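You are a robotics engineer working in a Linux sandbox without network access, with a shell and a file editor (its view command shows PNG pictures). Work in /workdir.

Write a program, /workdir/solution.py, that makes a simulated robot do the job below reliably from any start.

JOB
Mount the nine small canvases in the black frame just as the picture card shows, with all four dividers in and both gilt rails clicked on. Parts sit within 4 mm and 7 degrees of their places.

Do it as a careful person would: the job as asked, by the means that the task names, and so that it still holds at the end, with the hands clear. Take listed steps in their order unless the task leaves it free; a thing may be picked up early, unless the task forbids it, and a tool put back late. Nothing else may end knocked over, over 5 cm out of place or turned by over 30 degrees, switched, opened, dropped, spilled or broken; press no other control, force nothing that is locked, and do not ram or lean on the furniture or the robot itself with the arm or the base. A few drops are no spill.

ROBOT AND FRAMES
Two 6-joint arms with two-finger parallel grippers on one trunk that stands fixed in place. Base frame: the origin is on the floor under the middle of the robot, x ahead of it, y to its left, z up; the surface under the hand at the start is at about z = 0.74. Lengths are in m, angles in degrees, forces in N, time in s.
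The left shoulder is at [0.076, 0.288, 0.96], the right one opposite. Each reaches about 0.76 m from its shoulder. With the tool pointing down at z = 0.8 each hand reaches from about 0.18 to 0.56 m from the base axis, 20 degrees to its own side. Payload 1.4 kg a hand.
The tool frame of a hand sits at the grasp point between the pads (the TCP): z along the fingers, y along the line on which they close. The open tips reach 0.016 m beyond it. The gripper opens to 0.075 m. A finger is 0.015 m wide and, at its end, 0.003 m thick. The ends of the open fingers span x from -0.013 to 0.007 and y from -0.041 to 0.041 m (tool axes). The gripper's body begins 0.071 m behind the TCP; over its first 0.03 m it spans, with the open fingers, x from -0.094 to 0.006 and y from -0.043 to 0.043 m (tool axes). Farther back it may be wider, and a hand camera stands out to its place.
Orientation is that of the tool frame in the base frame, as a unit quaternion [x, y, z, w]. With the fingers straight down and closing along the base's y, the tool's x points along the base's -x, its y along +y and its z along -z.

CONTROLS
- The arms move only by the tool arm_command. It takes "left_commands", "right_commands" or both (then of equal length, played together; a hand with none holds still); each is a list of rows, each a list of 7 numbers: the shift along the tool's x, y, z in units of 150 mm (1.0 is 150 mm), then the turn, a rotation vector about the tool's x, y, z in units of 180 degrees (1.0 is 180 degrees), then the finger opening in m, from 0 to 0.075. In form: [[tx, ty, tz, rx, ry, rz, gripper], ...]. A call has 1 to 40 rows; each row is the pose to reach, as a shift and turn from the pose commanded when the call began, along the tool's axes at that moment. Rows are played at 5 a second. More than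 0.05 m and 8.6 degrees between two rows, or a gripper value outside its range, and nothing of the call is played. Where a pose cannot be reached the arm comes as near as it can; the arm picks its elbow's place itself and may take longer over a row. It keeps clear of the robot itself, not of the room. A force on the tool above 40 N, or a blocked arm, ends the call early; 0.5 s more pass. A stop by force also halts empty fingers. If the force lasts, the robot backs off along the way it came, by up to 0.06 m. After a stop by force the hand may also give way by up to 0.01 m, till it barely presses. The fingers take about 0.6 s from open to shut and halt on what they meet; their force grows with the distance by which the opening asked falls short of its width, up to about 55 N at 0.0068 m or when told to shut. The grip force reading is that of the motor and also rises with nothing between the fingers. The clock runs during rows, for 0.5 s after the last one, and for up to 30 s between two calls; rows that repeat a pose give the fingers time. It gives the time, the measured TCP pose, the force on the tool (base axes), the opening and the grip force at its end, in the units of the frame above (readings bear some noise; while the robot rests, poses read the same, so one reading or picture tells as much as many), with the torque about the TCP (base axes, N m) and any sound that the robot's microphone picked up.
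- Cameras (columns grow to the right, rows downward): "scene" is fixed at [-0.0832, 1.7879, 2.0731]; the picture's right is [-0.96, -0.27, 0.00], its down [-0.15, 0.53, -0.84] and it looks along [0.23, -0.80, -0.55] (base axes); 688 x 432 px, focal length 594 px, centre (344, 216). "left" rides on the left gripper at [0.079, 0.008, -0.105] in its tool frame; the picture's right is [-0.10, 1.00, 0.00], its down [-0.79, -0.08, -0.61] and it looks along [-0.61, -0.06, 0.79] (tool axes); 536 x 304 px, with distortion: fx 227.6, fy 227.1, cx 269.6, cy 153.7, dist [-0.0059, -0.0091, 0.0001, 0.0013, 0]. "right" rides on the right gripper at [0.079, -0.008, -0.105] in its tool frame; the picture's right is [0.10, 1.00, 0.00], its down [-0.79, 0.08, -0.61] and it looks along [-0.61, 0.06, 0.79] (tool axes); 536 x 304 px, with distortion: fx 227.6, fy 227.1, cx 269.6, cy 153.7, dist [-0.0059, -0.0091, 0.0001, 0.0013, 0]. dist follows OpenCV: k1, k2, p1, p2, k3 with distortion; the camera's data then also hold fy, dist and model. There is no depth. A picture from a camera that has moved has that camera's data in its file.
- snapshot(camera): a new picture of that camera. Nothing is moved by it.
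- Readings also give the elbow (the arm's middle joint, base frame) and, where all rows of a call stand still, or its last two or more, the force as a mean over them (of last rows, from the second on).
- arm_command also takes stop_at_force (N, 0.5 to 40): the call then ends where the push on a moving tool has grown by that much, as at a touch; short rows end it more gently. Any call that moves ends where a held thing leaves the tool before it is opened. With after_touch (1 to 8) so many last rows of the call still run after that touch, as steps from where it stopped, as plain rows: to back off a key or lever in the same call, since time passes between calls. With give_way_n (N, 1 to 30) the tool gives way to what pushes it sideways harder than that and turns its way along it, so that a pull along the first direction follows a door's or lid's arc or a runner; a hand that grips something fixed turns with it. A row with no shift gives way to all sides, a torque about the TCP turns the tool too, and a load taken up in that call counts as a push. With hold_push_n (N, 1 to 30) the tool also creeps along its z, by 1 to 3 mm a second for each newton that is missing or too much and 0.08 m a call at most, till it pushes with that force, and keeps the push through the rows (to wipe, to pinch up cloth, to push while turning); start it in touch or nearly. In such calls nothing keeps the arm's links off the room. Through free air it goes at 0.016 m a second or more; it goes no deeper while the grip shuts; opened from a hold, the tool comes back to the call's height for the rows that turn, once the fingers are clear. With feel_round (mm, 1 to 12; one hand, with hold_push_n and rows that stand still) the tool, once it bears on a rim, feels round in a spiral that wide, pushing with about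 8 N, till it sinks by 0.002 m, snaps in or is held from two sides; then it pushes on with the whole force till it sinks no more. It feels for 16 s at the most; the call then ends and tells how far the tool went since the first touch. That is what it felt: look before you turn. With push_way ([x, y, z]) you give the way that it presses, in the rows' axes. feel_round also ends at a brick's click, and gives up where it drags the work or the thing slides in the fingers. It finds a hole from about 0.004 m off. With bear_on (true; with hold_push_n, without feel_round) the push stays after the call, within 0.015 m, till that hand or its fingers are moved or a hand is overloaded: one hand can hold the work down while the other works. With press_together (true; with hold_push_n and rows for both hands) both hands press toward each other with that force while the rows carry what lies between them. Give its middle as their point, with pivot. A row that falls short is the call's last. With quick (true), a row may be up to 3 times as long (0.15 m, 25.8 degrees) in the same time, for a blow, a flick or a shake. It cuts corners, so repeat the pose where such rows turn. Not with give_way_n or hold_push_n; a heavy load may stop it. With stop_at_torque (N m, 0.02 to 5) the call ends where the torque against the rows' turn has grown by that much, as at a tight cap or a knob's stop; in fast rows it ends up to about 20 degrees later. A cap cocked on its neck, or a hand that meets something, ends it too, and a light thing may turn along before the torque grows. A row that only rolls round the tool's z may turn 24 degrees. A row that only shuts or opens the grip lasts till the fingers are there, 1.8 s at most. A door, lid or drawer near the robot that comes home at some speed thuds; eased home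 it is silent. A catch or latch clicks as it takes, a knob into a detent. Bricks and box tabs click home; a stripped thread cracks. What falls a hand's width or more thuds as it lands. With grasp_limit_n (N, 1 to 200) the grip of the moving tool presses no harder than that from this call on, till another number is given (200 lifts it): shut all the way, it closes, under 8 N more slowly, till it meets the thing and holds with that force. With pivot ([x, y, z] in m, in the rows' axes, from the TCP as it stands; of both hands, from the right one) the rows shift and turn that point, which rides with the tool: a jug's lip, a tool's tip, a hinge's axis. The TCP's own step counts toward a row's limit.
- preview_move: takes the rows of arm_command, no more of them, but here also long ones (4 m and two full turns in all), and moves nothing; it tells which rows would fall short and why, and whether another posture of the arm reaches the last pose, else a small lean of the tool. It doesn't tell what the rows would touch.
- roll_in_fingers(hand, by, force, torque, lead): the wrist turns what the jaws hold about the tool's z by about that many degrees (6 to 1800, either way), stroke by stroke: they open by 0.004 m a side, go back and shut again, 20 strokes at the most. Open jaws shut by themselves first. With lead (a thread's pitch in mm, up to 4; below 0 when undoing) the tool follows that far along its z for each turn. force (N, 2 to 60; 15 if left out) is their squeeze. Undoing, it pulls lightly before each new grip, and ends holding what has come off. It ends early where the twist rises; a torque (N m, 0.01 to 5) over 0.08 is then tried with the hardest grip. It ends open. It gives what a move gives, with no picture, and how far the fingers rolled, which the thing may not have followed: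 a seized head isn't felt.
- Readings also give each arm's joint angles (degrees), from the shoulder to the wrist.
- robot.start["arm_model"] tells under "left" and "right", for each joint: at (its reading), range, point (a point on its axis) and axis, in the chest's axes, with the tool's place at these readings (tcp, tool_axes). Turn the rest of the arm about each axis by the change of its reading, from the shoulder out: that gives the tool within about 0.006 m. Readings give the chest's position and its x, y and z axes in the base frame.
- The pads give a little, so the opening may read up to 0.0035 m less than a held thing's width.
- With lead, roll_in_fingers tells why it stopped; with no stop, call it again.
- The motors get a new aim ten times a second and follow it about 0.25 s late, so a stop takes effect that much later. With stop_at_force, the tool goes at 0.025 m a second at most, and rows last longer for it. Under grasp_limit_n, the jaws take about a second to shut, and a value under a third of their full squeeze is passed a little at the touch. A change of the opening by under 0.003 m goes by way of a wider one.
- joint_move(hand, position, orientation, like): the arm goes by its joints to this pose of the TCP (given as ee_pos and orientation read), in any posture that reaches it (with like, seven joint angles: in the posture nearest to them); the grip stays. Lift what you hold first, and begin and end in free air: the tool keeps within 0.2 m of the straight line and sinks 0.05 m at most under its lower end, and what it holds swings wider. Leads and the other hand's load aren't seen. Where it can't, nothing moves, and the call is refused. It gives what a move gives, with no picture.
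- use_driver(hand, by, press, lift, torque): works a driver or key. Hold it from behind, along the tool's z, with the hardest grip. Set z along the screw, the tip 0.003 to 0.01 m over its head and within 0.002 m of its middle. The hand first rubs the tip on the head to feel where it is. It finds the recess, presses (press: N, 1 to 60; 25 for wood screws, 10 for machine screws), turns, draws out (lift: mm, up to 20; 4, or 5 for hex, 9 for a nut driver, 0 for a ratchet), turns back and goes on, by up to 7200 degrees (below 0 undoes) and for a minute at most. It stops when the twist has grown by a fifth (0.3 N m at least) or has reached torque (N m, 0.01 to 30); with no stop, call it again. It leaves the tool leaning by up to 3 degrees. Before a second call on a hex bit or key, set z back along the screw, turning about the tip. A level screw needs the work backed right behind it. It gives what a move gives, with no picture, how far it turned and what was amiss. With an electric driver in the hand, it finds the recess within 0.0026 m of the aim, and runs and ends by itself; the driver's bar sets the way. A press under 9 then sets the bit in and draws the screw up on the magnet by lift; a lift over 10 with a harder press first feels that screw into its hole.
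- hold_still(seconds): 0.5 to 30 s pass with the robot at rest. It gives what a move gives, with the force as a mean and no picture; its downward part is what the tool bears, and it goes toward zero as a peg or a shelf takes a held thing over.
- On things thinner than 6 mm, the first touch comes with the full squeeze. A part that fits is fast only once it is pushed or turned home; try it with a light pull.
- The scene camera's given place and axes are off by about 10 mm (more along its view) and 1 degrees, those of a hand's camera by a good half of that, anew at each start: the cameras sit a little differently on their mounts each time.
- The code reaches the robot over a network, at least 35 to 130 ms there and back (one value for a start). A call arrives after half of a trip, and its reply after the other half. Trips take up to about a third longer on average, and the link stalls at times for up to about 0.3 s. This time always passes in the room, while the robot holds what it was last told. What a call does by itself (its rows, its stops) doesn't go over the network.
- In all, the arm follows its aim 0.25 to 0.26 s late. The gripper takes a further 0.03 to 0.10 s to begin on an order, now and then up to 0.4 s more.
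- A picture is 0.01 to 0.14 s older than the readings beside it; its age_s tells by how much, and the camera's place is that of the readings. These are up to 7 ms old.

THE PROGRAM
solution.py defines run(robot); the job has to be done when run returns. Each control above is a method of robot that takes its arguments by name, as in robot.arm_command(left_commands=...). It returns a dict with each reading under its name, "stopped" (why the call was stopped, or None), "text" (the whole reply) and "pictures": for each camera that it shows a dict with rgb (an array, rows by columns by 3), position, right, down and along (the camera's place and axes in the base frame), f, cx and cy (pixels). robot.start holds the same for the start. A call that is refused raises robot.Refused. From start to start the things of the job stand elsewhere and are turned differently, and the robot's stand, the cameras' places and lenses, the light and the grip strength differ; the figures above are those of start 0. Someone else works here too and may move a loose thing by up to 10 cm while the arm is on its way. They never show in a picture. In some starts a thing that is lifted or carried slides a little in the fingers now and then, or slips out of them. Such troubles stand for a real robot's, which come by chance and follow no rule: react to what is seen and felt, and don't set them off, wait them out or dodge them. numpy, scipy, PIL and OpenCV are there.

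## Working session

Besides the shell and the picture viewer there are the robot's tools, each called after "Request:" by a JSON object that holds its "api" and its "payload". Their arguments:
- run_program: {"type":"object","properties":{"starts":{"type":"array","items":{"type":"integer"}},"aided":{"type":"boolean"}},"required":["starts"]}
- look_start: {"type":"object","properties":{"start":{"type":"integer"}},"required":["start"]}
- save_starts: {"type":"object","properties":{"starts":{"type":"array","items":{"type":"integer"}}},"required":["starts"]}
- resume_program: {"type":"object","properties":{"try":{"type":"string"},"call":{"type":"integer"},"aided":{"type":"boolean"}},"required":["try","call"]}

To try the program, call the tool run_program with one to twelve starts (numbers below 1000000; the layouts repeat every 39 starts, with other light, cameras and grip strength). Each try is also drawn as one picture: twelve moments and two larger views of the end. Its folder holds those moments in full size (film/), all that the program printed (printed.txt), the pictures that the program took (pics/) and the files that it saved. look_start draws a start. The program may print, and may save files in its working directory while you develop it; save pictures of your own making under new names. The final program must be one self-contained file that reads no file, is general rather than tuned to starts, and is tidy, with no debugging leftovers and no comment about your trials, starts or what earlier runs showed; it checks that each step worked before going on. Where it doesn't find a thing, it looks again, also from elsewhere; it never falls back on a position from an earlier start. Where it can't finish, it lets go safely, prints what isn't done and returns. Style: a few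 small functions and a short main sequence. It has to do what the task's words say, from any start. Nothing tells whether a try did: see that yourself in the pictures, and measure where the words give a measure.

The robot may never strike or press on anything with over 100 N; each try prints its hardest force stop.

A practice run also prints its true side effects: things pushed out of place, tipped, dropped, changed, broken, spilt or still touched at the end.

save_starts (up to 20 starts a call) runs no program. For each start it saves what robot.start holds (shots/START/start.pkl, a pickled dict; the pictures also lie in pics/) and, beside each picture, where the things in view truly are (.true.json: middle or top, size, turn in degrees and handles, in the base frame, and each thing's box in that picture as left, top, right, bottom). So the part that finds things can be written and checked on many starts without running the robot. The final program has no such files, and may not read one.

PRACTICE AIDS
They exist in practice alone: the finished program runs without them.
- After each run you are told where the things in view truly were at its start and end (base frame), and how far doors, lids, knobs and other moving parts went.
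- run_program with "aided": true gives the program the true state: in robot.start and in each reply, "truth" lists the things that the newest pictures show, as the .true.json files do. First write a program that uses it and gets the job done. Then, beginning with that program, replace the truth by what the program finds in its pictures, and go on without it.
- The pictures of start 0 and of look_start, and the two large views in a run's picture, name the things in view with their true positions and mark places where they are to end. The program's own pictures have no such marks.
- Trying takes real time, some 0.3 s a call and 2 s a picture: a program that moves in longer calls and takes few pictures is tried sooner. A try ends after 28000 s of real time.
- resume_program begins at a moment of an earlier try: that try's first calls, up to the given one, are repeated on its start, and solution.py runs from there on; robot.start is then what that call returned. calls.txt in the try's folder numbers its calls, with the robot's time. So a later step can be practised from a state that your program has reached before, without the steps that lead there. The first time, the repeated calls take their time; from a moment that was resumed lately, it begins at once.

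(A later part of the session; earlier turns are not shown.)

```bash
cd /workdir && ls && wc -l src/* && cat build.py
```

```text
V.pkl
__pycache__
bars.npy
build.py
chk1.pkl
chk2.pkl
data.py
dev.py
e.py
ed1.py
ed2.py
ed3.py
edges.py
exp.py
exp_div.py
exp_f.py
exp_f2.py
exp_ins.py
exp_s.py
exp_s.txt
final.py
full.py
full_033.py
geo.py
kin.py
lab.py
lg.sh
lib_dev.py
moved.py
o1.txt
o2.txt
pics
pv.py
runs
shots
solution.py
src
src_022
src_023
src_026
src_033
src_036
start0
sub.py
t1.py
t10.py
t11.py
t12.py
t13.py
t14.py
t15.py
t16.py
t17.py
t18.py
t19.py
t2.py
t20.py
t21.py
t22.py
t23.py
t24.py
t25.py
t26.py
t27.py
t28.py
t29.py
t3.py
t30.py
t31.py
t32.py
t33.py
t34.py
t35.py
t36.py
t37.py
t38.py
t39.py
t4.py
t40.py
t41.py
t42.py
t43.py
t44.py
t45.py
t5.py
t6.py
t7.py
t8.py
t9.py
tex.pkl
true.pkl
trunkfit.pkl
trunkxy.pkl
v
  153 src/10_base.py
  116 src/20_shapes.py
  173 src/30_view.py
  274 src/35_find.py
  257 src/40_arm.py
   88 src/45_plan.py
  282 src/50_bench.py
  525 src/60_job.py
 1868 total
# concatenates the sources without the DEV lines into final.py
import glob
s=''.join(open(f).read() for f in sorted(glob.glob('/workdir/src/[0-9]*.py')))
s=''.join(l for l in s.splitlines(True) if not l.rstrip().endswith('# DEV'))
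open('/workdir/final.py','w').write(s); compile(s,'final','exec')
print(len(s.splitlines()),'lines; longest',max(map(len,s.splitlines())),'over 100:',sum(len(l)>100 for l in s.splitlines()))
full=''.join(open(f).read() for f in sorted(glob.glob('/workdir/src/[0-9]*.py')))
dev=''.join(l for l in open('/workdir/dev.py') if not l.startswith('for _f in'))
open('/workdir/full.py','w').write(full+'\n\n'+dev)
```

```bash
cd /workdir && cat src/10_base.py src/20_shapes.py src/30_view.py
```

```text
"""Mounts nine canvases, four dividers and two gilt rails in the black frame.

The hand cameras find every part by fitting a box model to its edges. Each part is lined up
with its place by sight while it is held, set down, and looked at again before the next one.
"""
import collections
import contextlib
import itertools
import re

import cv2
import numpy as np
from scipy.optimize import least_squares, linear_sum_assignment
from scipy.spatial import KDTree
from scipy.spatial.transform import Rotation

BENCH, REST_HEIGHT = 0.74, 0.012


class Trouble(Exception):
    """A step did not work."""


class Lost(Exception):
    """Something is not found, however it is looked for."""


# ---------------------------------------------------------------- poses (4 x 4, metres, degrees)

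def pose(rotation=np.eye(3), at=(0, 0, 0)):
    result = np.eye(4)
    result[:3, :3], result[:3, 3] = rotation, at
    return result


def shift(x, y, z):
    return pose(at=(x, y, z))


def turn(x, y, z):
    return pose(cv2.Rodrigues(np.radians([float(x), y, z]))[0])


def flat(x, y, z, yaw):
    return shift(x, y, z) @ turn(0, 0, yaw)


def inverse(T):
    return pose(T[:3, :3].T, -T[:3, :3].T @ T[:3, 3])


def apply(T, points):
    return points @ T[:3, :3].T + T[:3, 3]


def carried(poses, points):
    """The points as each one of a stack of poses carries them."""
    return np.einsum('...ij,kj->...ki', poses[..., :3, :3], points) + poses[..., None, :3, 3]


def to_vector(T):
    return np.r_[T[:3, 3], Rotation.from_matrix(T[:3, :3]).as_rotvec(degrees=True)]


def from_vector(v):
    return shift(*v[:3]) @ turn(*v[3:])


def yaw_of(T):
    return np.degrees(np.arctan2(-T[0, 1], T[1, 1]))


def tilt_of(T):
    return np.degrees(np.arccos(np.clip(T[2, 2], -1, 1)))


def levelled(T, z):
    return flat(T[0, 3], T[1, 3], z, yaw_of(T))


def distance(A, B):
    return np.linalg.norm(A[:2, 3] - B[:2, 3])


def unit(v):
    return v / (np.linalg.norm(v, axis=-1, keepdims=True) + 1e-12)


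def hand_at(x, y, z, yaw=0.0, lean=0.0):
    """The fingers point down and lean forward, the camera is behind them; yaw 0 faces ahead."""
    return flat(x, y, z, yaw) @ turn(0, 180 - lean, 0)


# ---------------------------------------------------------------- arm kinematics

SHOULDER_OUT, UPPER_ARM, FOREARM, WRIST = 0.02, 0.264, (0.245, 0.06), 0.074
TCP_FROM_WRIST = (0.044, 0.0, 0.1663)
LIMITS = np.array([[-120, 120], [-80, 112], [20, 170], [-82, 83], [-80, 80], [-112, 112]])


def forward(base, q):
    """The TCP's pose at the joint angles q: swing, shoulder, elbow, pitch, side, roll."""
    return (flat(*base, q[0]) @ shift(SHOULDER_OUT, 0, 0) @ turn(0, q[1], 0)
            @ shift(0, 0, UPPER_ARM) @ turn(0, q[2] - 90, 0) @ shift(FOREARM[0], 0, FOREARM[1])
            @ turn(0, q[3] - 90, 0) @ shift(0, 0, -WRIST) @ turn(q[4], 0, 0) @ turn(0, 0, q[5])
            @ turn(0, 180, 0) @ shift(*TCP_FROM_WRIST))


def joints(base, T):
    """The joint angles for a pose or a stack of poses; beyond reach the elbow overstretches."""
    x_axis, z_axis = T[..., :3, 0], T[..., :3, 2]
    wrist = T[..., :3, 3] - T[..., :3, :3] @ TCP_FROM_WRIST - base
    swing = np.arctan2(wrist[..., 1], wrist[..., 0])
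    c, s = np.cos(swing), np.sin(swing)
    side = np.arcsin(np.clip(c * z_axis[..., 1] - s * z_axis[..., 0], -1, 1))
    lean = np.arctan2(c * z_axis[..., 0] + s * z_axis[..., 1], -z_axis[..., 2])
    ahead = np.stack([c * np.cos(lean), s * np.cos(lean), np.sin(lean)], -1)
    roll = np.arctan2(-np.sum(x_axis * np.cross(ahead, z_axis), -1), -np.sum(x_axis * ahead, -1))
    out = np.hypot(wrist[..., 0], wrist[..., 1]) - SHOULDER_OUT - WRIST * np.sin(lean)
    up = wrist[..., 2] + WRIST * np.cos(lean)
    length = np.hypot(*FOREARM)
    cosine = (out ** 2 + up ** 2 - UPPER_ARM ** 2 - length ** 2) / (2 * UPPER_ARM * length)
    bend = np.arccos(np.clip(cosine, -1, 1))
    shoulder = np.arctan2(out, up) - np.arctan2(length * np.sin(bend),
                                                UPPER_ARM + length * np.cos(bend))
    elbow = bend + np.arctan2(FOREARM[1], FOREARM[0]) - np.maximum(cosine - 1, 0)
    pitch = np.pi - lean - shoulder - elbow
    return np.degrees(np.stack([swing, shoulder, elbow, pitch, side, roll], -1))


def margin(base, T, offsets):
    """Degrees left to the nearest joint limit, or mm to full stretch; below zero out of reach."""
    q = joints(base, T) - offsets
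    bend = np.radians(q[..., 2]) - np.arctan2(FOREARM[1], FOREARM[0])
    slack = 2000 * UPPER_ARM * (1 - np.cos(bend / 2))
    return np.minimum(np.minimum(q - LIMITS[:, 0], LIMITS[:, 1] - q).min(-1), slack)


def room_to_trunk(T):
    """Roughly how far a hand is from the robot's own body."""
    points = carried(T, np.array([(0.051, 0, -0.064), (-0.022, 0, -0.037), (-0.03, 0, -0.164)]))
    x, y, z = np.moveaxis(points, -1, 0)
    beside = np.hypot(np.maximum(np.abs(y) - 0.466, 0), np.maximum(np.abs(z - 0.865) - 0.088, 0))
    room = np.hypot(np.maximum(x - 0.281, 0), beside) + 0.3 * np.minimum(x - 0.281, 0)
    return (room + [0.047, 0.018, 0.013]).min(-1)


def room_to_card(card, points, taper=50):
    """Roughly how far a set of points is from the leaning picture card. A small taper keeps
    them off the space beside it too."""
    x, y, z = np.moveaxis(apply(inverse(card), points), -1, 0)
    before = 0.5 * z - 0.866 * (y + 0.08)
    return np.maximum(before + taper * np.maximum(np.abs(x - 0.056) - 0.225, 0), z - 0.27).min(-1)


# ---------------------------------------------------------------- the things, as boxes

class Shape:
    """A body of boxes (x0, x1, y0, y1, z0, z1 in mm, colour), with points along its edges.
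    Loose boxes hide what is behind them but give no edges."""

    def __init__(self, name, boxes, step=0.002, ground=(130, 132, 135), loose=()):
        self.name, self.ground, self.motif = name, np.array(ground, float), None
        self.boxes = np.array([np.sort(np.reshape(b[:6], (3, 2))).T for b in [*boxes, *loose]]) / 1000
        self.colours = np.array([b[6] for b in [*boxes, *loose]], float)
        self.half = self.boxes[:, 1, :2].max(0)
        self.height = self.boxes[:, 1, 2].max()
        points, axes = [], []
        for (low, high), axis, u, v in itertools.product(self.boxes[:len(boxes)], range(3), (0, 1), (0, 1)):
            count = int((high - low)[axis] / step + 0.5)
            points += [low + np.roll([(k + 0.5) / count, u, v], axis) * (high - low)
                       for k in range(count)]
            axes += [axis] * count
        points, axes, eye = np.array(points), np.array(axes), np.eye(3)
        filled = 0
        for u, v in itertools.product((-2e-5, 2e-5), repeat=2):
            near = (points + u * eye[(axes + 1) % 3] + v * eye[(axes + 2) % 3])[:, None]
            filled += ((near > self.boxes[:, 0]) & (near < self.boxes[:, 1])).all(2).any(1)
        self.points, self.tangents = points[filled % 2 == 1], eye[axes[filled % 2 == 1]]

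    def boxes_at(self, T):
        """The boxes of the body where it lies square at a pose."""
        return [(*np.ravel(1000 * apply(T, box).T), colour) for box, colour in zip(self.boxes, self.colours)]

    def hit(self, origin, rays):
        """Where each ray first meets the body (as a multiple of the ray) and the colour there."""
        slopes = (1 / np.where(np.abs(rays) < 1e-9, 1e-9, rays)).astype(np.float32)[:, None]
        boxes = (self.boxes - origin).astype(np.float32)
        first, second = boxes[:, 0] * slopes, boxes[:, 1] * slopes
        entries = np.minimum(first, second)
        enter, leave = entries.max(2), np.maximum(first, second).min(2)
        reach = np.where((enter <= leave) & (enter > 0), enter, np.inf)
        rows, box = np.arange(len(rays)), reach.argmin(1)
        reach, colour = reach[rows, box], self.colours[box]
        top, sides = colour, colour * np.where(colour.max(1) < 70, 0.25, 0.55)[:, None]
        if self.motif is not None:
            x, y, _ = (origin + rays * np.minimum(reach, 9)[:, None]).T
            top = self.motif[tuple(np.clip(12.5 + 500 * np.array([-y, x]), 0, 24).astype(int))]
        return reach, np.where(entries[rows, box].argmax(1)[:, None] == 2, top, sides)


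BLACK, BACKING, SHADE = (50, 50, 54), (90, 90, 94), (85, 85, 85)
GREY, WHITE, GOLD, WOOD = (145, 145, 150), (205, 203, 192), (190, 155, 45), (105, 75, 50)


def between_notches(end, width):
    return (-end, -33 - width / 2), (-33 + width / 2, 33 - width / 2), (33 + width / 2, end)


def frame_boxes():
    boxes = [(-92.5, 92.5, -92.5, 92.5, 0, 6, BACKING), (-35.3, 35.3, -118.3, -103.8, 16, 16.3, GOLD)]
    for s in (1, -1):
        boxes += [(-122, 122, s * 99.5, s * 122, 0, 16, BLACK),
                  (s * 105.5, s * 122, -99.5, 99.5, 0, 16, BLACK),
                  (-105.5, 105.5, s * 92.5, s * 99.5, 0, 6, BLACK),
                  (s * 92.5, s * 105.5, -92.5, 92.5, 0, 11, BLACK)]
        boxes += [(a, b, s * 92.5, s * 99.5, 6, 16, BLACK) for a, b in between_notches(105.5, 15)]
        boxes += [(s * 92.5, s * 105.5, a, b, 11, 16, BLACK) for a, b in between_notches(92.5, 15)]
    return boxes


def canvas(name, colour, *strokes):
    """A canvas with its motif: strokes of (colour, width or 0 to fill, x, y, ...) in mm."""
    shape = Shape(name + ' canvas', [(-25, 25, -25, 25, 0, 22, colour)])
    motif = np.full((200, 200, 3), colour, np.uint8)
    for paint, width, *corners in strokes:
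        corners = np.int32(4 * np.reshape(corners, (-1, 2)))
        if width:
            cv2.polylines(motif, [np.r_[corners, corners[-1:]]], False, paint, int(4 * width))
        else:
            cv2.fillPoly(motif, [corners], paint)
    shape.motif = cv2.GaussianBlur(cv2.resize(np.float32(motif), (25, 25), interpolation=cv2.INTER_AREA),
                                   (0, 0), 0.6)
    return shape


FRAME = Shape('frame', frame_boxes(), 0.004)
SHORT = Shape('grey divider', [(-6.8, 6.8, -98, 98, 0, 5, GREY)]
              + [(-6.8, 6.8, a, b, 5, 10, GREY) for a, b in between_notches(98, 16.4)], ground=SHADE)
LONG = Shape('white divider', [(-6.9, 6.9, -104, 104, 5, 10, WHITE)]
             + [(-6.9, 6.9, a, b, 0, 5, WHITE) for a, b in between_notches(91.5, 16)], ground=(115,) * 3)
RAIL = Shape('gilt rail', [(-8.7, 8.7, -100, 100, 0, 14, GOLD)])
DIVIDERS, BARS = (SHORT, LONG), (SHORT, LONG, RAIL)
ON_REST = [(shape, shift(0.044 * k - 0.066, 0, REST_HEIGHT)) for k, shape in enumerate(2 * DIVIDERS)]
FULL_REST = Shape('rest', [(-85, 85, -70, 70, 0, 12, WOOD)]
                  + [box for shape, T in ON_REST for box in shape.boxes_at(T)], 0.004)

SNOW, DARK, PURPLE, TEAL = (240, 235, 225), (70, 35, 20), (95, 50, 146), (15, 152, 153)
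YELLOW, ORANGE, GREEN, RED = (232, 190, 45), (235, 110, 45), (54, 152, 38), (208, 43, 34)
CANVASES = (
    canvas('moon', PURPLE, (SNOW, 23, 18, 16.5), (PURPLE, 20, 24.5, 13), (SNOW, 4, 40, 9),
           (SNOW, 4, 43.5, 24), (SNOW, 0, 18, 50, 23.5, 43, 29, 50)),
    canvas('cloud', (224, 122, 160), (SNOW, 13, 11, 21, 39, 21), (SNOW, 21, 25, 16.5),
           (YELLOW, 78, 28.5, 82)),
    canvas('bird', (245, 130, 37), (DARK, 2.2, 4, 8.5, 10, 9, 13.5, 14, 17, 9, 23, 8.5),
           (DARK, 2.2, 24, 16, 30, 16.5, 33.5, 21.5, 37, 16.5, 43, 16),
           ((120, 35, 30), 0, 19, 50, 24.5, 44, 30.5, 50)),
    canvas('mountain', (27, 86, 172), (SNOW, 0, 6, 0, 42.5, 0, 34.5, 13, 27, 4.5, 18, 15),
           (TEAL, 15, 0, 50, 50, 50)),
    canvas('sun', YELLOW, (ORANGE, 25, 26.5, 39.5), (ORANGE, 2, 26.5, 7, 26.5, 22),
           (ORANGE, 2, 11, 12, 18, 24.5), (ORANGE, 2, 42, 12, 35, 24.5), (ORANGE, 2, 2, 25, 12, 31),
           (ORANGE, 2, 50, 26, 41, 31), (GREEN, 0, 0, 46, 29, 39, 50, 41.5, 50, 50, 0, 50)),
    canvas('barn', RED, (SNOW, 0, 15, 28, 34, 28, 34, 50, 15, 50), (RED, 1.5, 15, 28, 34, 51),
           (RED, 1.5, 34, 28, 15, 51)),
    canvas('lake', TEAL, (SNOW, 0, 23.5, 5.5, 23.5, 30, 39, 30),
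           (DARK, 0, 10.5, 31.5, 40.5, 31.5, 35, 40.5, 16.5, 40.5)),
    canvas('tree', GREEN, (DARK, 5, 25, 35, 25, 44), ((20, 70, 30), 0, 25, 3.5, 12, 35, 38.5, 35)),
    canvas('field', (126, 78, 41),
           *(((215, 165, 90), 1.8, 25 + 4.8 * k, 0, 25 + 14.2 * k, 50) for k in np.arange(-2.5, 3))))


# ---------------------------------------------------------------- pictures

FINGER_OUTLINE = np.array([(-50.2, 2.3, -35.9), (-7.3, -0.2, 12.4), (4.9, 0.5, 15.9), (6.4, 2.6, 14),
                           (6.1, 7.6, -12.4), (6.4, 23, -50.2), (11.7, 19.8, -60.9)]) / 1000
FINGER_ROOT = np.array([(6, 0, -60), (-60, 0, -60), (6, 0, 15)]) / 1000


def sample(image, pixels):
    flat_pixels = pixels.astype(np.float32).reshape(len(pixels), -1, 2)
    values = cv2.remap(image, flat_pixels, None, cv2.INTER_LINEAR, borderMode=cv2.BORDER_REPLICATE)
    return values.reshape(pixels.shape[:-1] + image.shape[2:])


def balanced(rgb):
    """The picture without its colour cast."""
    pixels = cv2.blur(rgb, (5, 5))[:220:4, ::4].reshape(-1, 3) + 1
    level = pixels.mean(1)
    grey = (np.ptp(pixels, axis=1) < 0.35 * level) & (level > 40) & (level < 200)
    return rgb / np.median(pixels[grey] / level[grey, None], 0).astype(np.float32) if grey.any() else rgb


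def find_edges(image, pixels, normals, contrast, search):
    """The offset along each normal to the best step of the given colour, and its strength."""
    steps = np.arange(-search - 1.5, search + 1.6, 0.5)
    line = pixels[:, None] + steps[None, :, None] * normals[:, None]
    along = normals[:, None, ::-1] * [1, -1]
    profile = np.mean([sample(image, line + a * along) for a in (-1.5, 0, 1.5)], 0)
    profile = np.einsum('nsc,nc->ns', profile, unit(contrast))
    slope, steps = profile[:, 4:] - profile[:, :-4], steps[3:-3]
    before, here, after = slope[:, :-2], slope[:, 1:-1], slope[:, 2:]
    strength = np.where((here >= before) & (here > after), np.maximum(here, 0), 0)
    best = (np.sqrt(strength) * np.exp(-0.5 * (steps / search) ** 2)).argmax(1)
    a, b, c, strength = (v[np.arange(len(best)), best] for v in (before, here, after, strength))
    return steps[best] + 0.25 * (a - c) / np.minimum(a - 2 * b + c, -1e-6) * (strength > 0), strength


class View:
    """A hand camera's picture, with the camera's pose in the base frame."""

    def __init__(self, picture, hand, mount, gap):
        self.picture, self.hand, self.camera, self.gap = picture, hand, hand @ mount, gap
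        self.rgb = balanced(picture['rgb'].astype(np.float32))
        self.sharp, self.soft = (cv2.GaussianBlur(self.rgb, (0, 0), s) for s in (0.7, 1.3))
        level = cv2.blur(picture['rgb'], (3, 3)).min(2)
        self.burnt = cv2.erode(np.uint8(level > max(215, level.max() - 25.0)), np.ones((5, 5), np.uint8))
        hidden = np.zeros(self.rgb.shape[:2], np.uint8)
        hidden[228:, 60:-60] = 1
        for side in (1, -1):
            finger = (np.r_[FINGER_OUTLINE, FINGER_ROOT] + [0, gap / 2, 0]) * [1, side, 1]
            cv2.fillConvexPoly(hidden, cv2.convexHull(np.int32(self.pixels(apply(hand, finger)))), 1)
        self.clear = 1 - cv2.dilate(hidden, np.ones((9, 9), np.uint8))
        self.clear[:3], self.clear[-3:], self.clear[:, :3], self.clear[:, -3:] = 0, 0, 0, 0

    def project(self, points):
        """Pixels of points in the camera's own frame; those behind it land far outside."""
        lens = self.picture
        k1, k2, p1, p2 = lens['dist'][:4]
        ahead = points[..., 2] > 0.02
        x, y = (np.where(ahead, points[..., k] / np.maximum(points[..., 2], 0.02), 9) for k in (0, 1))
        r2 = np.minimum(x * x + y * y, 3)
        k = 1 + k1 * r2 + k2 * r2 * r2
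        return np.stack([(x * k + 2 * p1 * x * y + p2 * (r2 + 2 * x * x)) * lens['f'] + lens['cx'],
                         (y * k + 2 * p2 * x * y + p1 * (r2 + 2 * y * y)) * lens['fy'] + lens['cy']], -1)

    def pixels(self, points):
        return self.project(apply(inverse(self.camera), points))

    def shows(self, pixels):
        return sample(self.clear, pixels) > 0

    def flattened(self, image, plane, cells, pitch):
        """The image as it lies on a plane, seen from above, and where that is in view."""
        steps = (np.arange(cells) - (cells - 1) / 2) * pitch
        x, y = np.meshgrid(steps, -steps)
        pixels = self.pixels(apply(plane, np.stack([x, y, 0 * x], -1)))
        return sample(image, pixels), self.shows(pixels)

    def on_plane(self, pixels, z):
        """The points at height z that are seen at these pixels."""
        lens = self.picture
        matrix = np.array([[lens['f'], 0, lens['cx']], [0, lens['fy'], lens['cy']], [0, 0, 1]])
        rays = cv2.undistortPoints(np.reshape(pixels, (-1, 1, 2)).astype(float), matrix,
                                   np.array(lens['dist'], float))[:, 0]
        rays = np.c_[rays, np.ones(len(rays))] @ self.camera[:3, :3].T
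        return self.camera[:3, 3] + rays * (z - self.camera[2, 3]) / np.minimum(rays[:, 2:], -1e-3)

    def cast(self, scene, rays):
        """Depth and colour that the bodies of a scene, (shape, pose), give along camera rays."""
        depth, colour = np.full(len(rays), np.inf), np.tile(scene[0][0].ground, (len(rays), 1))
        for shape, T in scene:
            camera = inverse(T) @ self.camera
            reach, surface = shape.hit(camera[:3, 3], rays @ camera[:3, :3].T)
            nearer = reach < depth
            depth[nearer], colour[nearer] = reach[nearer], surface[nearer]
        return depth, colour

    def edges(self, shape, T, others):
        """The edge points that should show: points, their normals in the picture, the step."""
        scene, local = [(shape, T), *others], inverse(self.camera) @ T
        points = apply(local, shape.points)
        keep = np.flatnonzero(self.shows(self.project(points)))
        keep = keep[self.cast(scene, points[keep])[0] > 0.998]
        points = points[keep]
        along = unit(self.project(points + 1e-4 * shape.tangents[keep] @ local[:3, :3].T)
                     - self.project(points))
        normals = along[:, ::-1] * [1, -1]
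        pixel = np.c_[normals, np.zeros(len(keep))] / self.picture['f']
        rays = np.concatenate([points / points[:, 2:] + s * pixel for s in (-2, -0.3, 0.3, 2)])
        a, b, c, d = self.cast(scene, rays)[1].reshape(4, -1, 3)
        step = np.linalg.norm(c - b, axis=1)
        clean = (step > 20) & (np.linalg.norm([a - b, d - c], axis=2).max(0) < 0.35 * step)
        return shape.points[keep[clean]], normals[clean], (c - b)[clean]

    def fit(self, shape, guess, spread, others=(), searches=(12, 8, 5, 3, 2)):
        """Moves a shape onto its edges in the picture. The spread (m, degrees, own axes) tells
        how far the guess may be off. Gives the pose and the share of edge points that agree;
        those that sunlight burns out count half."""
        T, swell = guess, 0.0
        prior = np.diag(np.r_[spread[:3], np.radians(spread[3:]), 0.05 if shape in BARS else 1e-5] ** -2.0)
        for search in searches:
            points, normals, contrast = self.edges(shape, T, others)
            if len(points) < 12:
                return T, 0.0
            pixels = self.pixels(apply(T, points))
            offsets, strength = find_edges(self.sharp if search < 8 else self.soft,
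                                           pixels, normals, contrast, search)
            found, trust = pixels + offsets[:, None] * normals, np.minimum(strength / 25, 1) ** 2
            for round_ in range(5):
                local = inverse(self.camera) @ T
                seen = apply(local, points * [1 + swell, 1, 1])
                error = np.sum((found - self.project(seen)) * normals, 1)
                pull = np.c_[normals, -np.sum(normals * seen[:, :2], 1) / seen[:, 2]]
                pull = self.picture['f'] * pull / seen[:, 2:] @ local[:3, :3]
                jacobian = np.c_[pull, np.cross(points, pull), pull[:, 0] * points[:, 0]]
                scale = max(search / (2 + round_), 0.5)
                weighted = jacobian.T * trust / (1 + (error / scale) ** 2) ** 2 / scale ** 2
                back = to_vector(inverse(T) @ guess)
                step = np.linalg.solve(weighted @ jacobian + prior, weighted @ error
                                       + prior @ np.r_[back[:3], np.radians(back[3:]), -swell])
                T, swell = T @ from_vector(np.r_[step[:3], np.degrees(step[3:6])]), swell + step[6]
        return T, float(np.mean(np.where(sample(self.burnt, pixels), 0.5, trust * (np.abs(error) < 1))))

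    def seek(self, shape, guess, spread, others, starts, enough):
        """Fits a shape from a guess and, where that is not good enough, from starts round it."""
        fits = [self.fit(shape, guess, spread, others)]
        if fits[0][1] < enough:
            fits += [self.fit(shape, guess @ start, spread, others) for start in starts]
        best = max(fits, key=lambda fit: fit[1])
        return best if best[1] > fits[0][1] + 0.15 else fits[0]

    def slide(self, shape, T, reach, play, others=()):
        """Slides a bar along itself to where its ends and notches show best; gives how well."""
        offsets, scores = np.arange(-reach, reach + 1e-6, 0.0007), []
        marks = shape.points[(shape.tangents[:, 0] == 1) & (np.abs(shape.points[:, 0]) < 0.0045)
                             & (shape.points[:, 2] > 0.004)]
        scene, back = [(shape, T), *others], inverse(self.camera)
        for line in marks.reshape(-1, np.sum((marks[:, 1:] == marks[0, 1:]).all(1)), 3):
            middle = apply(back @ T, line.mean(0))
            along = (back @ T)[:3, 1] * 0.0004
            depth, colour = self.cast(scene, np.array([middle, middle - along, middle + along]))
            if depth[0] < 0.997 or np.linalg.norm(colour[2] - colour[1]) < 20:
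                continue
            pixels = self.pixels(apply(T, line + offsets[:, None, None] * [0, 1, 0]))
            across = unit(pixels[-1] - pixels[0])
            before, after = (sample(self.sharp, pixels + s * across) for s in (-1, 1))
            step = (after - before) @ unit(colour[2] - colour[1]) / ((after + before).mean(2) + 40)
            scores.append(np.where(self.shows(pixels).all(1), np.tanh(np.median(step, 1) / 0.2), 0.15))
        scores = np.array(scores or [0 * offsets])
        total = (cv2.dilate(scores, np.ones((1, 2 * int(play / 0.0007) + 1))) * 0.9 + scores * 0.1).mean(0)
        best = np.argmax(total - 0.05 * (offsets / reach) ** 2)
        return T @ shift(0, offsets[best], 0), total[best]
```

```bash
cd /workdir && cat src/35_find.py
```

```text
# ---------------------------------------------------------------- finding things

Sighting = collections.namedtuple('Sighting', 'quality shape pose eye')


def peaks(score, apart, least, most):
    """The highest local maxima as (score, row, column)."""
    rows, columns = np.nonzero((score >= cv2.dilate(score, np.ones(apart, np.uint8))) & (score > least))
    found = []
    for value, row, column in sorted(zip(score[rows, columns], rows, columns), reverse=True):
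        if all(abs(row - r) > apart[0] / 2 or abs(column - c) > apart[1] / 2 for _, r, c in found):
            found.append((value, row, column))
            if len(found) == most:
                break
    return found


def on_map(plane, cells, pitch, row, column):
    return plane @ shift((column - (cells - 1) / 2) * pitch, ((cells - 1) / 2 - row) * pitch, 0)


def sweep(view, feature, plane, reach, pitch, yaws, rate, apart):
    """Turns a top view through the yaws and gives the poses that are rated best, best first."""
    cells = int(2 * reach / pitch)
    top, shown = view.flattened(feature, plane, cells, pitch)
    top, found = np.where(shown, top, np.nan).astype(np.float32), []
    for yaw in yaws:
        matrix = cv2.getRotationMatrix2D(((cells - 1) / 2,) * 2, -float(yaw), 1)
        score = rate(cv2.warpAffine(top, matrix, (cells, cells), borderValue=np.nan))
        found += [(value, on_map(plane @ turn(0, 0, yaw), cells, pitch, row, column))
                  for value, row, column in peaks(score, apart, 0.4, 8)]
    return [T for _, T in sorted(found, key=lambda item: -item[0])]


def find_frame(view, body, around, slack, last=None):
    """The frame's pose and how well it fits; slack is how far the camera's pose may be off.
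    Its title plate tells its quarter turn, or else the pose that it last had."""
    def rate(top):
        total = 0
        for axis, side in itertools.product((0, 1), (1, -1)):
            step = np.roll(top, 2 * side, axis) - np.roll(top, -2 * side, axis)
            step = np.nan_to_num(np.clip(step / 0.5, 0, 1), nan=0.2)
            step = cv2.blur(cv2.dilate(step, np.ones((5, 1) if axis == 0 else (1, 5))),
                            (56, 1) if axis == 0 else (1, 56))
            total = total + np.roll(step, 30 * side, axis) / 4
        return total

    tried, best = [], (None, 0.0)
    for T in sweep(view, np.log(view.soft.max(2) + 15), flat(*around[:2], BENCH + 0.012, 0), 0.4, 0.004,
                   range(0, 90, 4), rate, (15, 15)):
        if len(tried) < 4 and best[1] < 0.6 and all(distance(T, other) > 0.03 for other in tried):
            tried.append(T)
            spread = slack * np.array([0.03, 0.03, 0.03, 8, 8, 8])
            T, _ = view.fit(body, levelled(T, BENCH), spread, searches=(20, 20, 14, 14, 10, 6, 4))
            for yaw in (0, 90, 180, 270):
                turned, quality = view.fit(body, T @ turn(0, 0, yaw), spread, searches=(4, 3, 2))
                upright = shows_plate(view, turned) if last is None else turned[:3, 0] @ last[:3, 0] > 0.7
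                if quality > best[1] and upright:
                    best = turned, quality
    return best


def shows_plate(view, frame):
    """Whether the title plate is where this pose of the frame has it."""
    line = np.linspace((-0.03, -0.111, 0.016), (0.03, -0.111, 0.016), 12)
    plate, beside = (view.pixels(apply(frame, line + (x, 0, 0))) for x in (0, 0.07))
    tint = [sample(view.soft, pixels) @ [0.5, 0.5, -1] for pixels in (plate, beside)]
    return np.mean((tint[0] > tint[1] + 15) & view.shows(plate)) > 0.4


def support(view, T):
    """The height that a divider lies at: its wooden rest shows beside it."""
    line = np.linspace((0, -0.045, 0), (0, 0.045, 0), 12)
    colours = np.array([sample(view.soft, view.pixels(apply(levelled(T, BENCH + 0.004), line + (x, 0, 0))))
                        for x in (-0.022, 0.022)])
    wood = (colours[..., 0] - colours[..., 2] > 0.2 * colours[..., 0] + 3).mean(1)
    return BENCH + REST_HEIGHT * (wood.max() > 0.6)


def fit_bar(view, shape, guess, reach, others=()):
    """Fits a bar across, then along itself; gives its pose and the share of edges that agree."""
    T, _ = view.fit(shape, guess, (0.01, 0.001, 0.0005, 0.3, 0.3, 4), others, (12, 8, 5, 3))
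    T, _ = view.slide(shape, T, reach, 0.0015 if shape is SHORT else 0.0035, others)
    return view.fit(shape, T, (0.003, 0.003, 0.002, 0.3, 0.3, 1), others, (4, 3, 2))


def rate_bar(view, shape, T, sides):
    """A quality from a bar's sides, its ends and notches, and its colour."""
    ends = view.slide(shape, T, 0.003, 0.0015)[1]
    line = view.pixels(apply(T, np.linspace((0, -0.094, shape.height), (0, 0.094, shape.height), 30)))
    colours, shown = sample(view.sharp, line), view.shows(line)
    tinted = colours @ [0.5, 0.5, -1] > 0.17 * colours.max(1)
    golden = tinted & (np.abs(colours[:, 1] / (colours[:, 0] + 1) - 0.88) < 0.2)
    right = shown & (golden if shape is RAIL else ~tinted)
    if shape is LONG:
        around, in_view = view.flattened(view.soft.min(2), T, 24, 0.01)
        right &= colours.min(1) > min(1.2 * np.percentile(around[in_view | ~in_view.any()], 60),
                                      0.9 * around.max())
    if right.sum() < max(15, 0.85 * shown.sum()) or ends < 0.33:
        return 0.0
    return sides * (0.5 + 0.5 * right.mean()) * min(0.6 + 0.6 * ends, 1)


def divider_kind(view, T):
    """Grey or white, from close by: only a grey one has its notches on top, as dark steps."""
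    line = view.pixels(apply(T, np.linspace((0, -0.065, 0.01), (0, 0.065, 0.01), 261)))
    level, shown = np.log(sample(view.sharp.mean(2), line) + 10), view.shows(line)
    dips = (np.minimum(level[:-20], level[20:]) - level[10:-10])[shown[:-20] & shown[20:]]
    say('    dip %.2f shown %.2f' % (dips.max(initial=0), shown.mean()))  # DEV
    return SHORT if dips.max(initial=0) > 0.35 else LONG if shown.mean() > 0.8 else None


def find_bars(view, shapes, around, reach, heights):
    """Sightings of the dividers or of the rails near a point. Heights gives what else than the
    bench or the rest a bar may lie on."""
    red, green, blue = view.sharp.transpose(2, 0, 1)
    if RAIL in shapes:
        feature, beside = (2 * green - red - blue) / (view.sharp.mean(2) + 30) * 1.5, 10
    else:
        feature, beside = np.log(view.sharp.min(2) + 15), 6

    def rate(top):
        middle = np.minimum(np.roll(top, 1, 1), np.roll(top, -1, 1))
        ridge = middle - np.maximum(np.roll(top, beside, 1), np.roll(top, -beside, 1))
        return cv2.blur(np.nan_to_num(np.clip(ridge / 0.2, 0, 1), nan=0.1), (3, 96))

    tried, found, eye = [], [], view.camera[:3, 3]
    for T in sweep(view, feature, flat(*around[:2], BENCH + 0.018, 0), reach + 0.1, 0.002,
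                   range(0, 180, 3), rate, (61, 11)):
        if len(tried) < 8 and not any((abs(inverse(other) @ T)[:2, 3] < (0.02, 0.15)).all() for other in tried):
            tried.append(T)
            likely = BENCH if RAIL in shapes else support(view, T)
            for z, shape in itertools.product((likely, *heights(T)), shapes):
                guess = sighted(eye, T, z + shape.height) @ shift(0, 0, -shape.height)
                fitted, sides = fit_bar(view, shape, guess, 0.06)
                weight = 1.15 if z == likely > BENCH else 1 - 3 * (z - BENCH)
                found.append(Sighting(weight * rate_bar(view, shape, fitted, sides), shape, fitted, eye))
    return found


def find_rest(views, sightings):
    """The pose of the rest with all four dividers on it, from sightings of some, and its fit."""
    fits = [(None, 0.0)]
    for seen in [seen for seen in sightings if seen.shape in DIVIDERS][:4]:
        T = sighted(seen.eye, seen.pose, BENCH + REST_HEIGHT)
        T = T @ turn(0, 0, 180 * (T[1, 0] > 0))
        for guess in (T @ inverse(place) for _, place in ON_REST):
            points = apply(guess, FULL_REST.points)
            view = max(views, key=lambda view: view.shows(view.pixels(points)).mean()
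                       + 0.5 * unit(view.camera[:3, 3] - guess[:3, 3])[2])
            fits.append(view.fit(FULL_REST, guess, (0.005, 0.02, 0.002, 0.5, 0.5, 3), (), (12, 8, 8, 5, 3, 2)))
    return max(fits, key=lambda fit: fit[1])


def sighted(eye, T, z):
    """The level pose at height z on the line of sight to T."""
    return flat(*(eye + (T[:3, 3] - eye) * (z - eye[2]) / (T[2, 3] - eye[2])), yaw_of(T))


def match_motif(view, shape, top, slack, scale=1.0):
    """How well a canvas's motif shows on a plane near its origin, and where."""
    cells, pitch = 23 + 2 * slack, 0.002 * scale
    patch, shown = view.flattened(view.sharp, top, 2 * cells, pitch / 2)
    patch, shown = cv2.resize(patch, (cells, cells), interpolation=cv2.INTER_AREA), shown[::2, ::2]
    motif = shape.motif[1:-1, 1:-1]
    score = (cv2.matchTemplate(patch, motif, cv2.TM_CCOEFF_NORMED)
             - 4 * (1 - cv2.matchTemplate(patch, motif, cv2.TM_CCORR_NORMED)))
    score -= 3 * (1 - cv2.matchTemplate(np.float32(shown), np.ones((23, 23), np.float32), cv2.TM_CCORR) / 529)
    row, column = np.unravel_index(score.argmax(), score.shape)
    return score[row, column], on_map(top, len(score), pitch, row, column)


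def motif_turns(view, shape, T):
    """How well the motif shows on a canvas at a pose, and at its three quarter turns. Where
    sunlight lies on the canvas, the pose's own turn has the benefit of the doubt."""
    top = T @ shift(0, 0, shape.height)
    scores = [match_motif(view, shape, top @ turn(0, 0, 90 * k), 1)[0] for k in range(4)]
    sunlit = np.mean(view.flattened(view.picture['rgb'].max(2), top, 12, 0.004)[0] > 235) > 0.05
    return np.array([max(scores[0], 0.35) if sunlit else scores[0], *scores[1:]])


def find_canvas(view, shape, around, reach, heights):
    """Sightings of a canvas near a point; a patch that only has its colour and size is a weak one."""
    plane, cells = flat(*around[:2], BENCH + 0.017, 0), int(2 * reach / 0.005) + 10
    top, shown = view.flattened(view.soft, plane, cells, 0.005)
    tint, wanted = top - top.mean(2, keepdims=True), shape.colours[0] - shape.colours[0].mean()
    alike = (unit(tint) @ unit(wanted) > 0.93) & (np.ptp(top, axis=2) > 0.25 * top.max(2) + 5) & shown
    share = cv2.blur(np.float32(alike), (10, 10)) - 0.5 * cv2.blur(np.float32(alike), (22, 22))
    found, eye = [], view.camera[:3, 3]
    for likeness, row, column in peaks(share, (11, 11), 0.3, 4):
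        patch = on_map(plane, cells, 0.005, row, column)
        found.append(Sighting(0.4 * likeness, shape, levelled(patch, BENCH), eye))
        for z in (BENCH, *heights(patch)):
            T = sighted(eye, patch, z + 0.017) @ shift(0, 0, 0.005)
            score, T = max((match_motif(view, shape, T @ turn(0, 0, yaw), 9) for yaw in range(0, 360, 8)),
                           key=lambda match: match[0])
            if score > 0.25:
                T, edges = view.fit(shape, T @ shift(0, 0, -0.022), (0.005, 0.005, 0.002, 0.5, 0.5, 8),
                                    searches=(5, 3, 2))
                motif = match_motif(view, shape, T @ shift(0, 0, 0.022), 1)[0]
                quality = max(min(edges + 0.2, motif) * (0.9 + 0.1 * edges), 0.6 * edges * (motif > 0.2))
                found.append(Sighting(quality * (1 - z + BENCH), shape, T, eye))
    return found


CARD_SCALE = 1.065
CELLS = [(0.066 * column, -0.066 * row) for row in (-1, 0, 1) for column in (-1, 0, 1)]


def on_card(card):
    """The plane of the card's drawing, from the pose of the point under its middle."""
    return card @ shift(0, 0, 0.138) @ turn(60, 0, 0)


def find_card(views):
    """Where the card's drawing stands: coloured tiles, white dividers, gold rails, black frame."""
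    marks = [[(x + d, y + d) for x, y in CELLS for d in (-0.017, 0.017)],
             [(x, y) for x in (-0.08, 0, 0.08) for y in (-0.033, 0.033)] + [(-0.13, 0), (0, -0.133)],
             [(x, y) for x in (-0.107, 0.107) for y in (-0.085, 0, 0.085)] + [(0, -0.111)],
             [(x, y) for x in (-0.1, -0.06, 0.06, 0.1) for y in (-0.111, 0.111)]]
    marks = [apply(on_card(pose()), CARD_SCALE * np.c_[m, np.zeros(len(m))]) for m in marks]
    maps = []
    for view in views:
        top, level = view.soft.max(2), np.median(view.soft.max(2)[view.clear > 0])
        vivid = np.ptp(view.soft, axis=2) > 0.35 * top + 5
        kinds = (vivid, ~vivid & (top > level), vivid & (view.soft @ [-1, 2, -1] > 0.2 * top), top < 0.55 * level)
        maps.append([cv2.blur(np.float32(kind) - 0.5, (5, 5)) * view.clear for kind in kinds])

    def best(xs, ys, yaws):
        spots = np.array([(x, y, BENCH) for x in xs for y in ys])
        scores = [sum(sample(image, view.pixels(spots[:, None] + apply(turn(0, 0, yaw), points))).sum(1)
                      for view, images in zip(views, maps) for image, points in zip(images, marks))
                  for yaw in yaws]
        k, spot = np.unravel_index(np.argmax(scores), np.shape(scores))
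        return *spots[spot, :2], yaws[k]

    x, y, yaw = best(np.arange(0.55, 1.0, 0.018), np.arange(-0.35, 0.45, 0.015), np.arange(-120, -59, 10))
    steps = np.arange(-4, 5)
    x, y, yaw = best(x + 0.005 * steps, y + 0.004 * steps, yaw + 2.5 * steps)
    return flat(x, y, BENCH, yaw)


def read_card(views, card):
    """The canvases in the order of the cells, or None where the card is not read surely."""
    scores = np.array([[max(match_motif(view, shape, on_card(card) @ shift(CARD_SCALE * x, CARD_SCALE * y, 0),
                                        10, 1.1)[0] for view in views)
                        for shape in CANVASES] for x, y in CELLS])
    cells, shapes = linear_sum_assignment(scores, maximize=True)
    say('card', scores[cells, shapes], np.sort(scores, 1)[:, -2])  # DEV
    rivals = scores[cells, shapes][:, None] + scores[cells, shapes] - scores[:, shapes] - scores[:, shapes].T
    sure = (scores[cells, shapes] > 0.5).sum() >= 8 and rivals[~np.eye(9, dtype=bool)].min() > 0.15
    return [CANVASES[k] for k in shapes] if sure else None


def find_bench_edge(views):
    """How far ahead the grey bench begins."""
    grey, seen = 0, 0
    for view in views:
        top, shown = view.flattened(view.soft, flat(0.3, 0, BENCH, -90), 120, 0.005)
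        level = np.median(view.soft.max(2)[view.clear > 0])
        grey = grey + (shown & (np.ptp(top, axis=2) < 0.25 * top.max(2)) & (top.max(2) > 0.5 * min(level, 150))).sum(1)
        seen = seen + shown.sum(1)
    return 0.6 - 0.005 * (np.argmax(np.cumsum(grey - 0.3 * seen)) + 1)


def find_glare(views):
    """The points of the bench that lie in sunlight, where pictures show little."""
    spots = np.array([(x, y, BENCH) for x in np.arange(0.2, 0.7, 0.02) for y in np.arange(-0.6, 0.6, 0.02)])
    patch = spots[:, None] + 0.012 * np.array([(1, 1, 0), (1, -1, 0), (-1, 1, 0), (-1, -1, 0)])
    lit = np.any([sample(view.burnt * view.clear, view.pixels(patch)).all(1) for view in views], 0)
    say('  glare', lit.sum())  # DEV
    return KDTree([(9, 9), *spots[lit, :2]])
```

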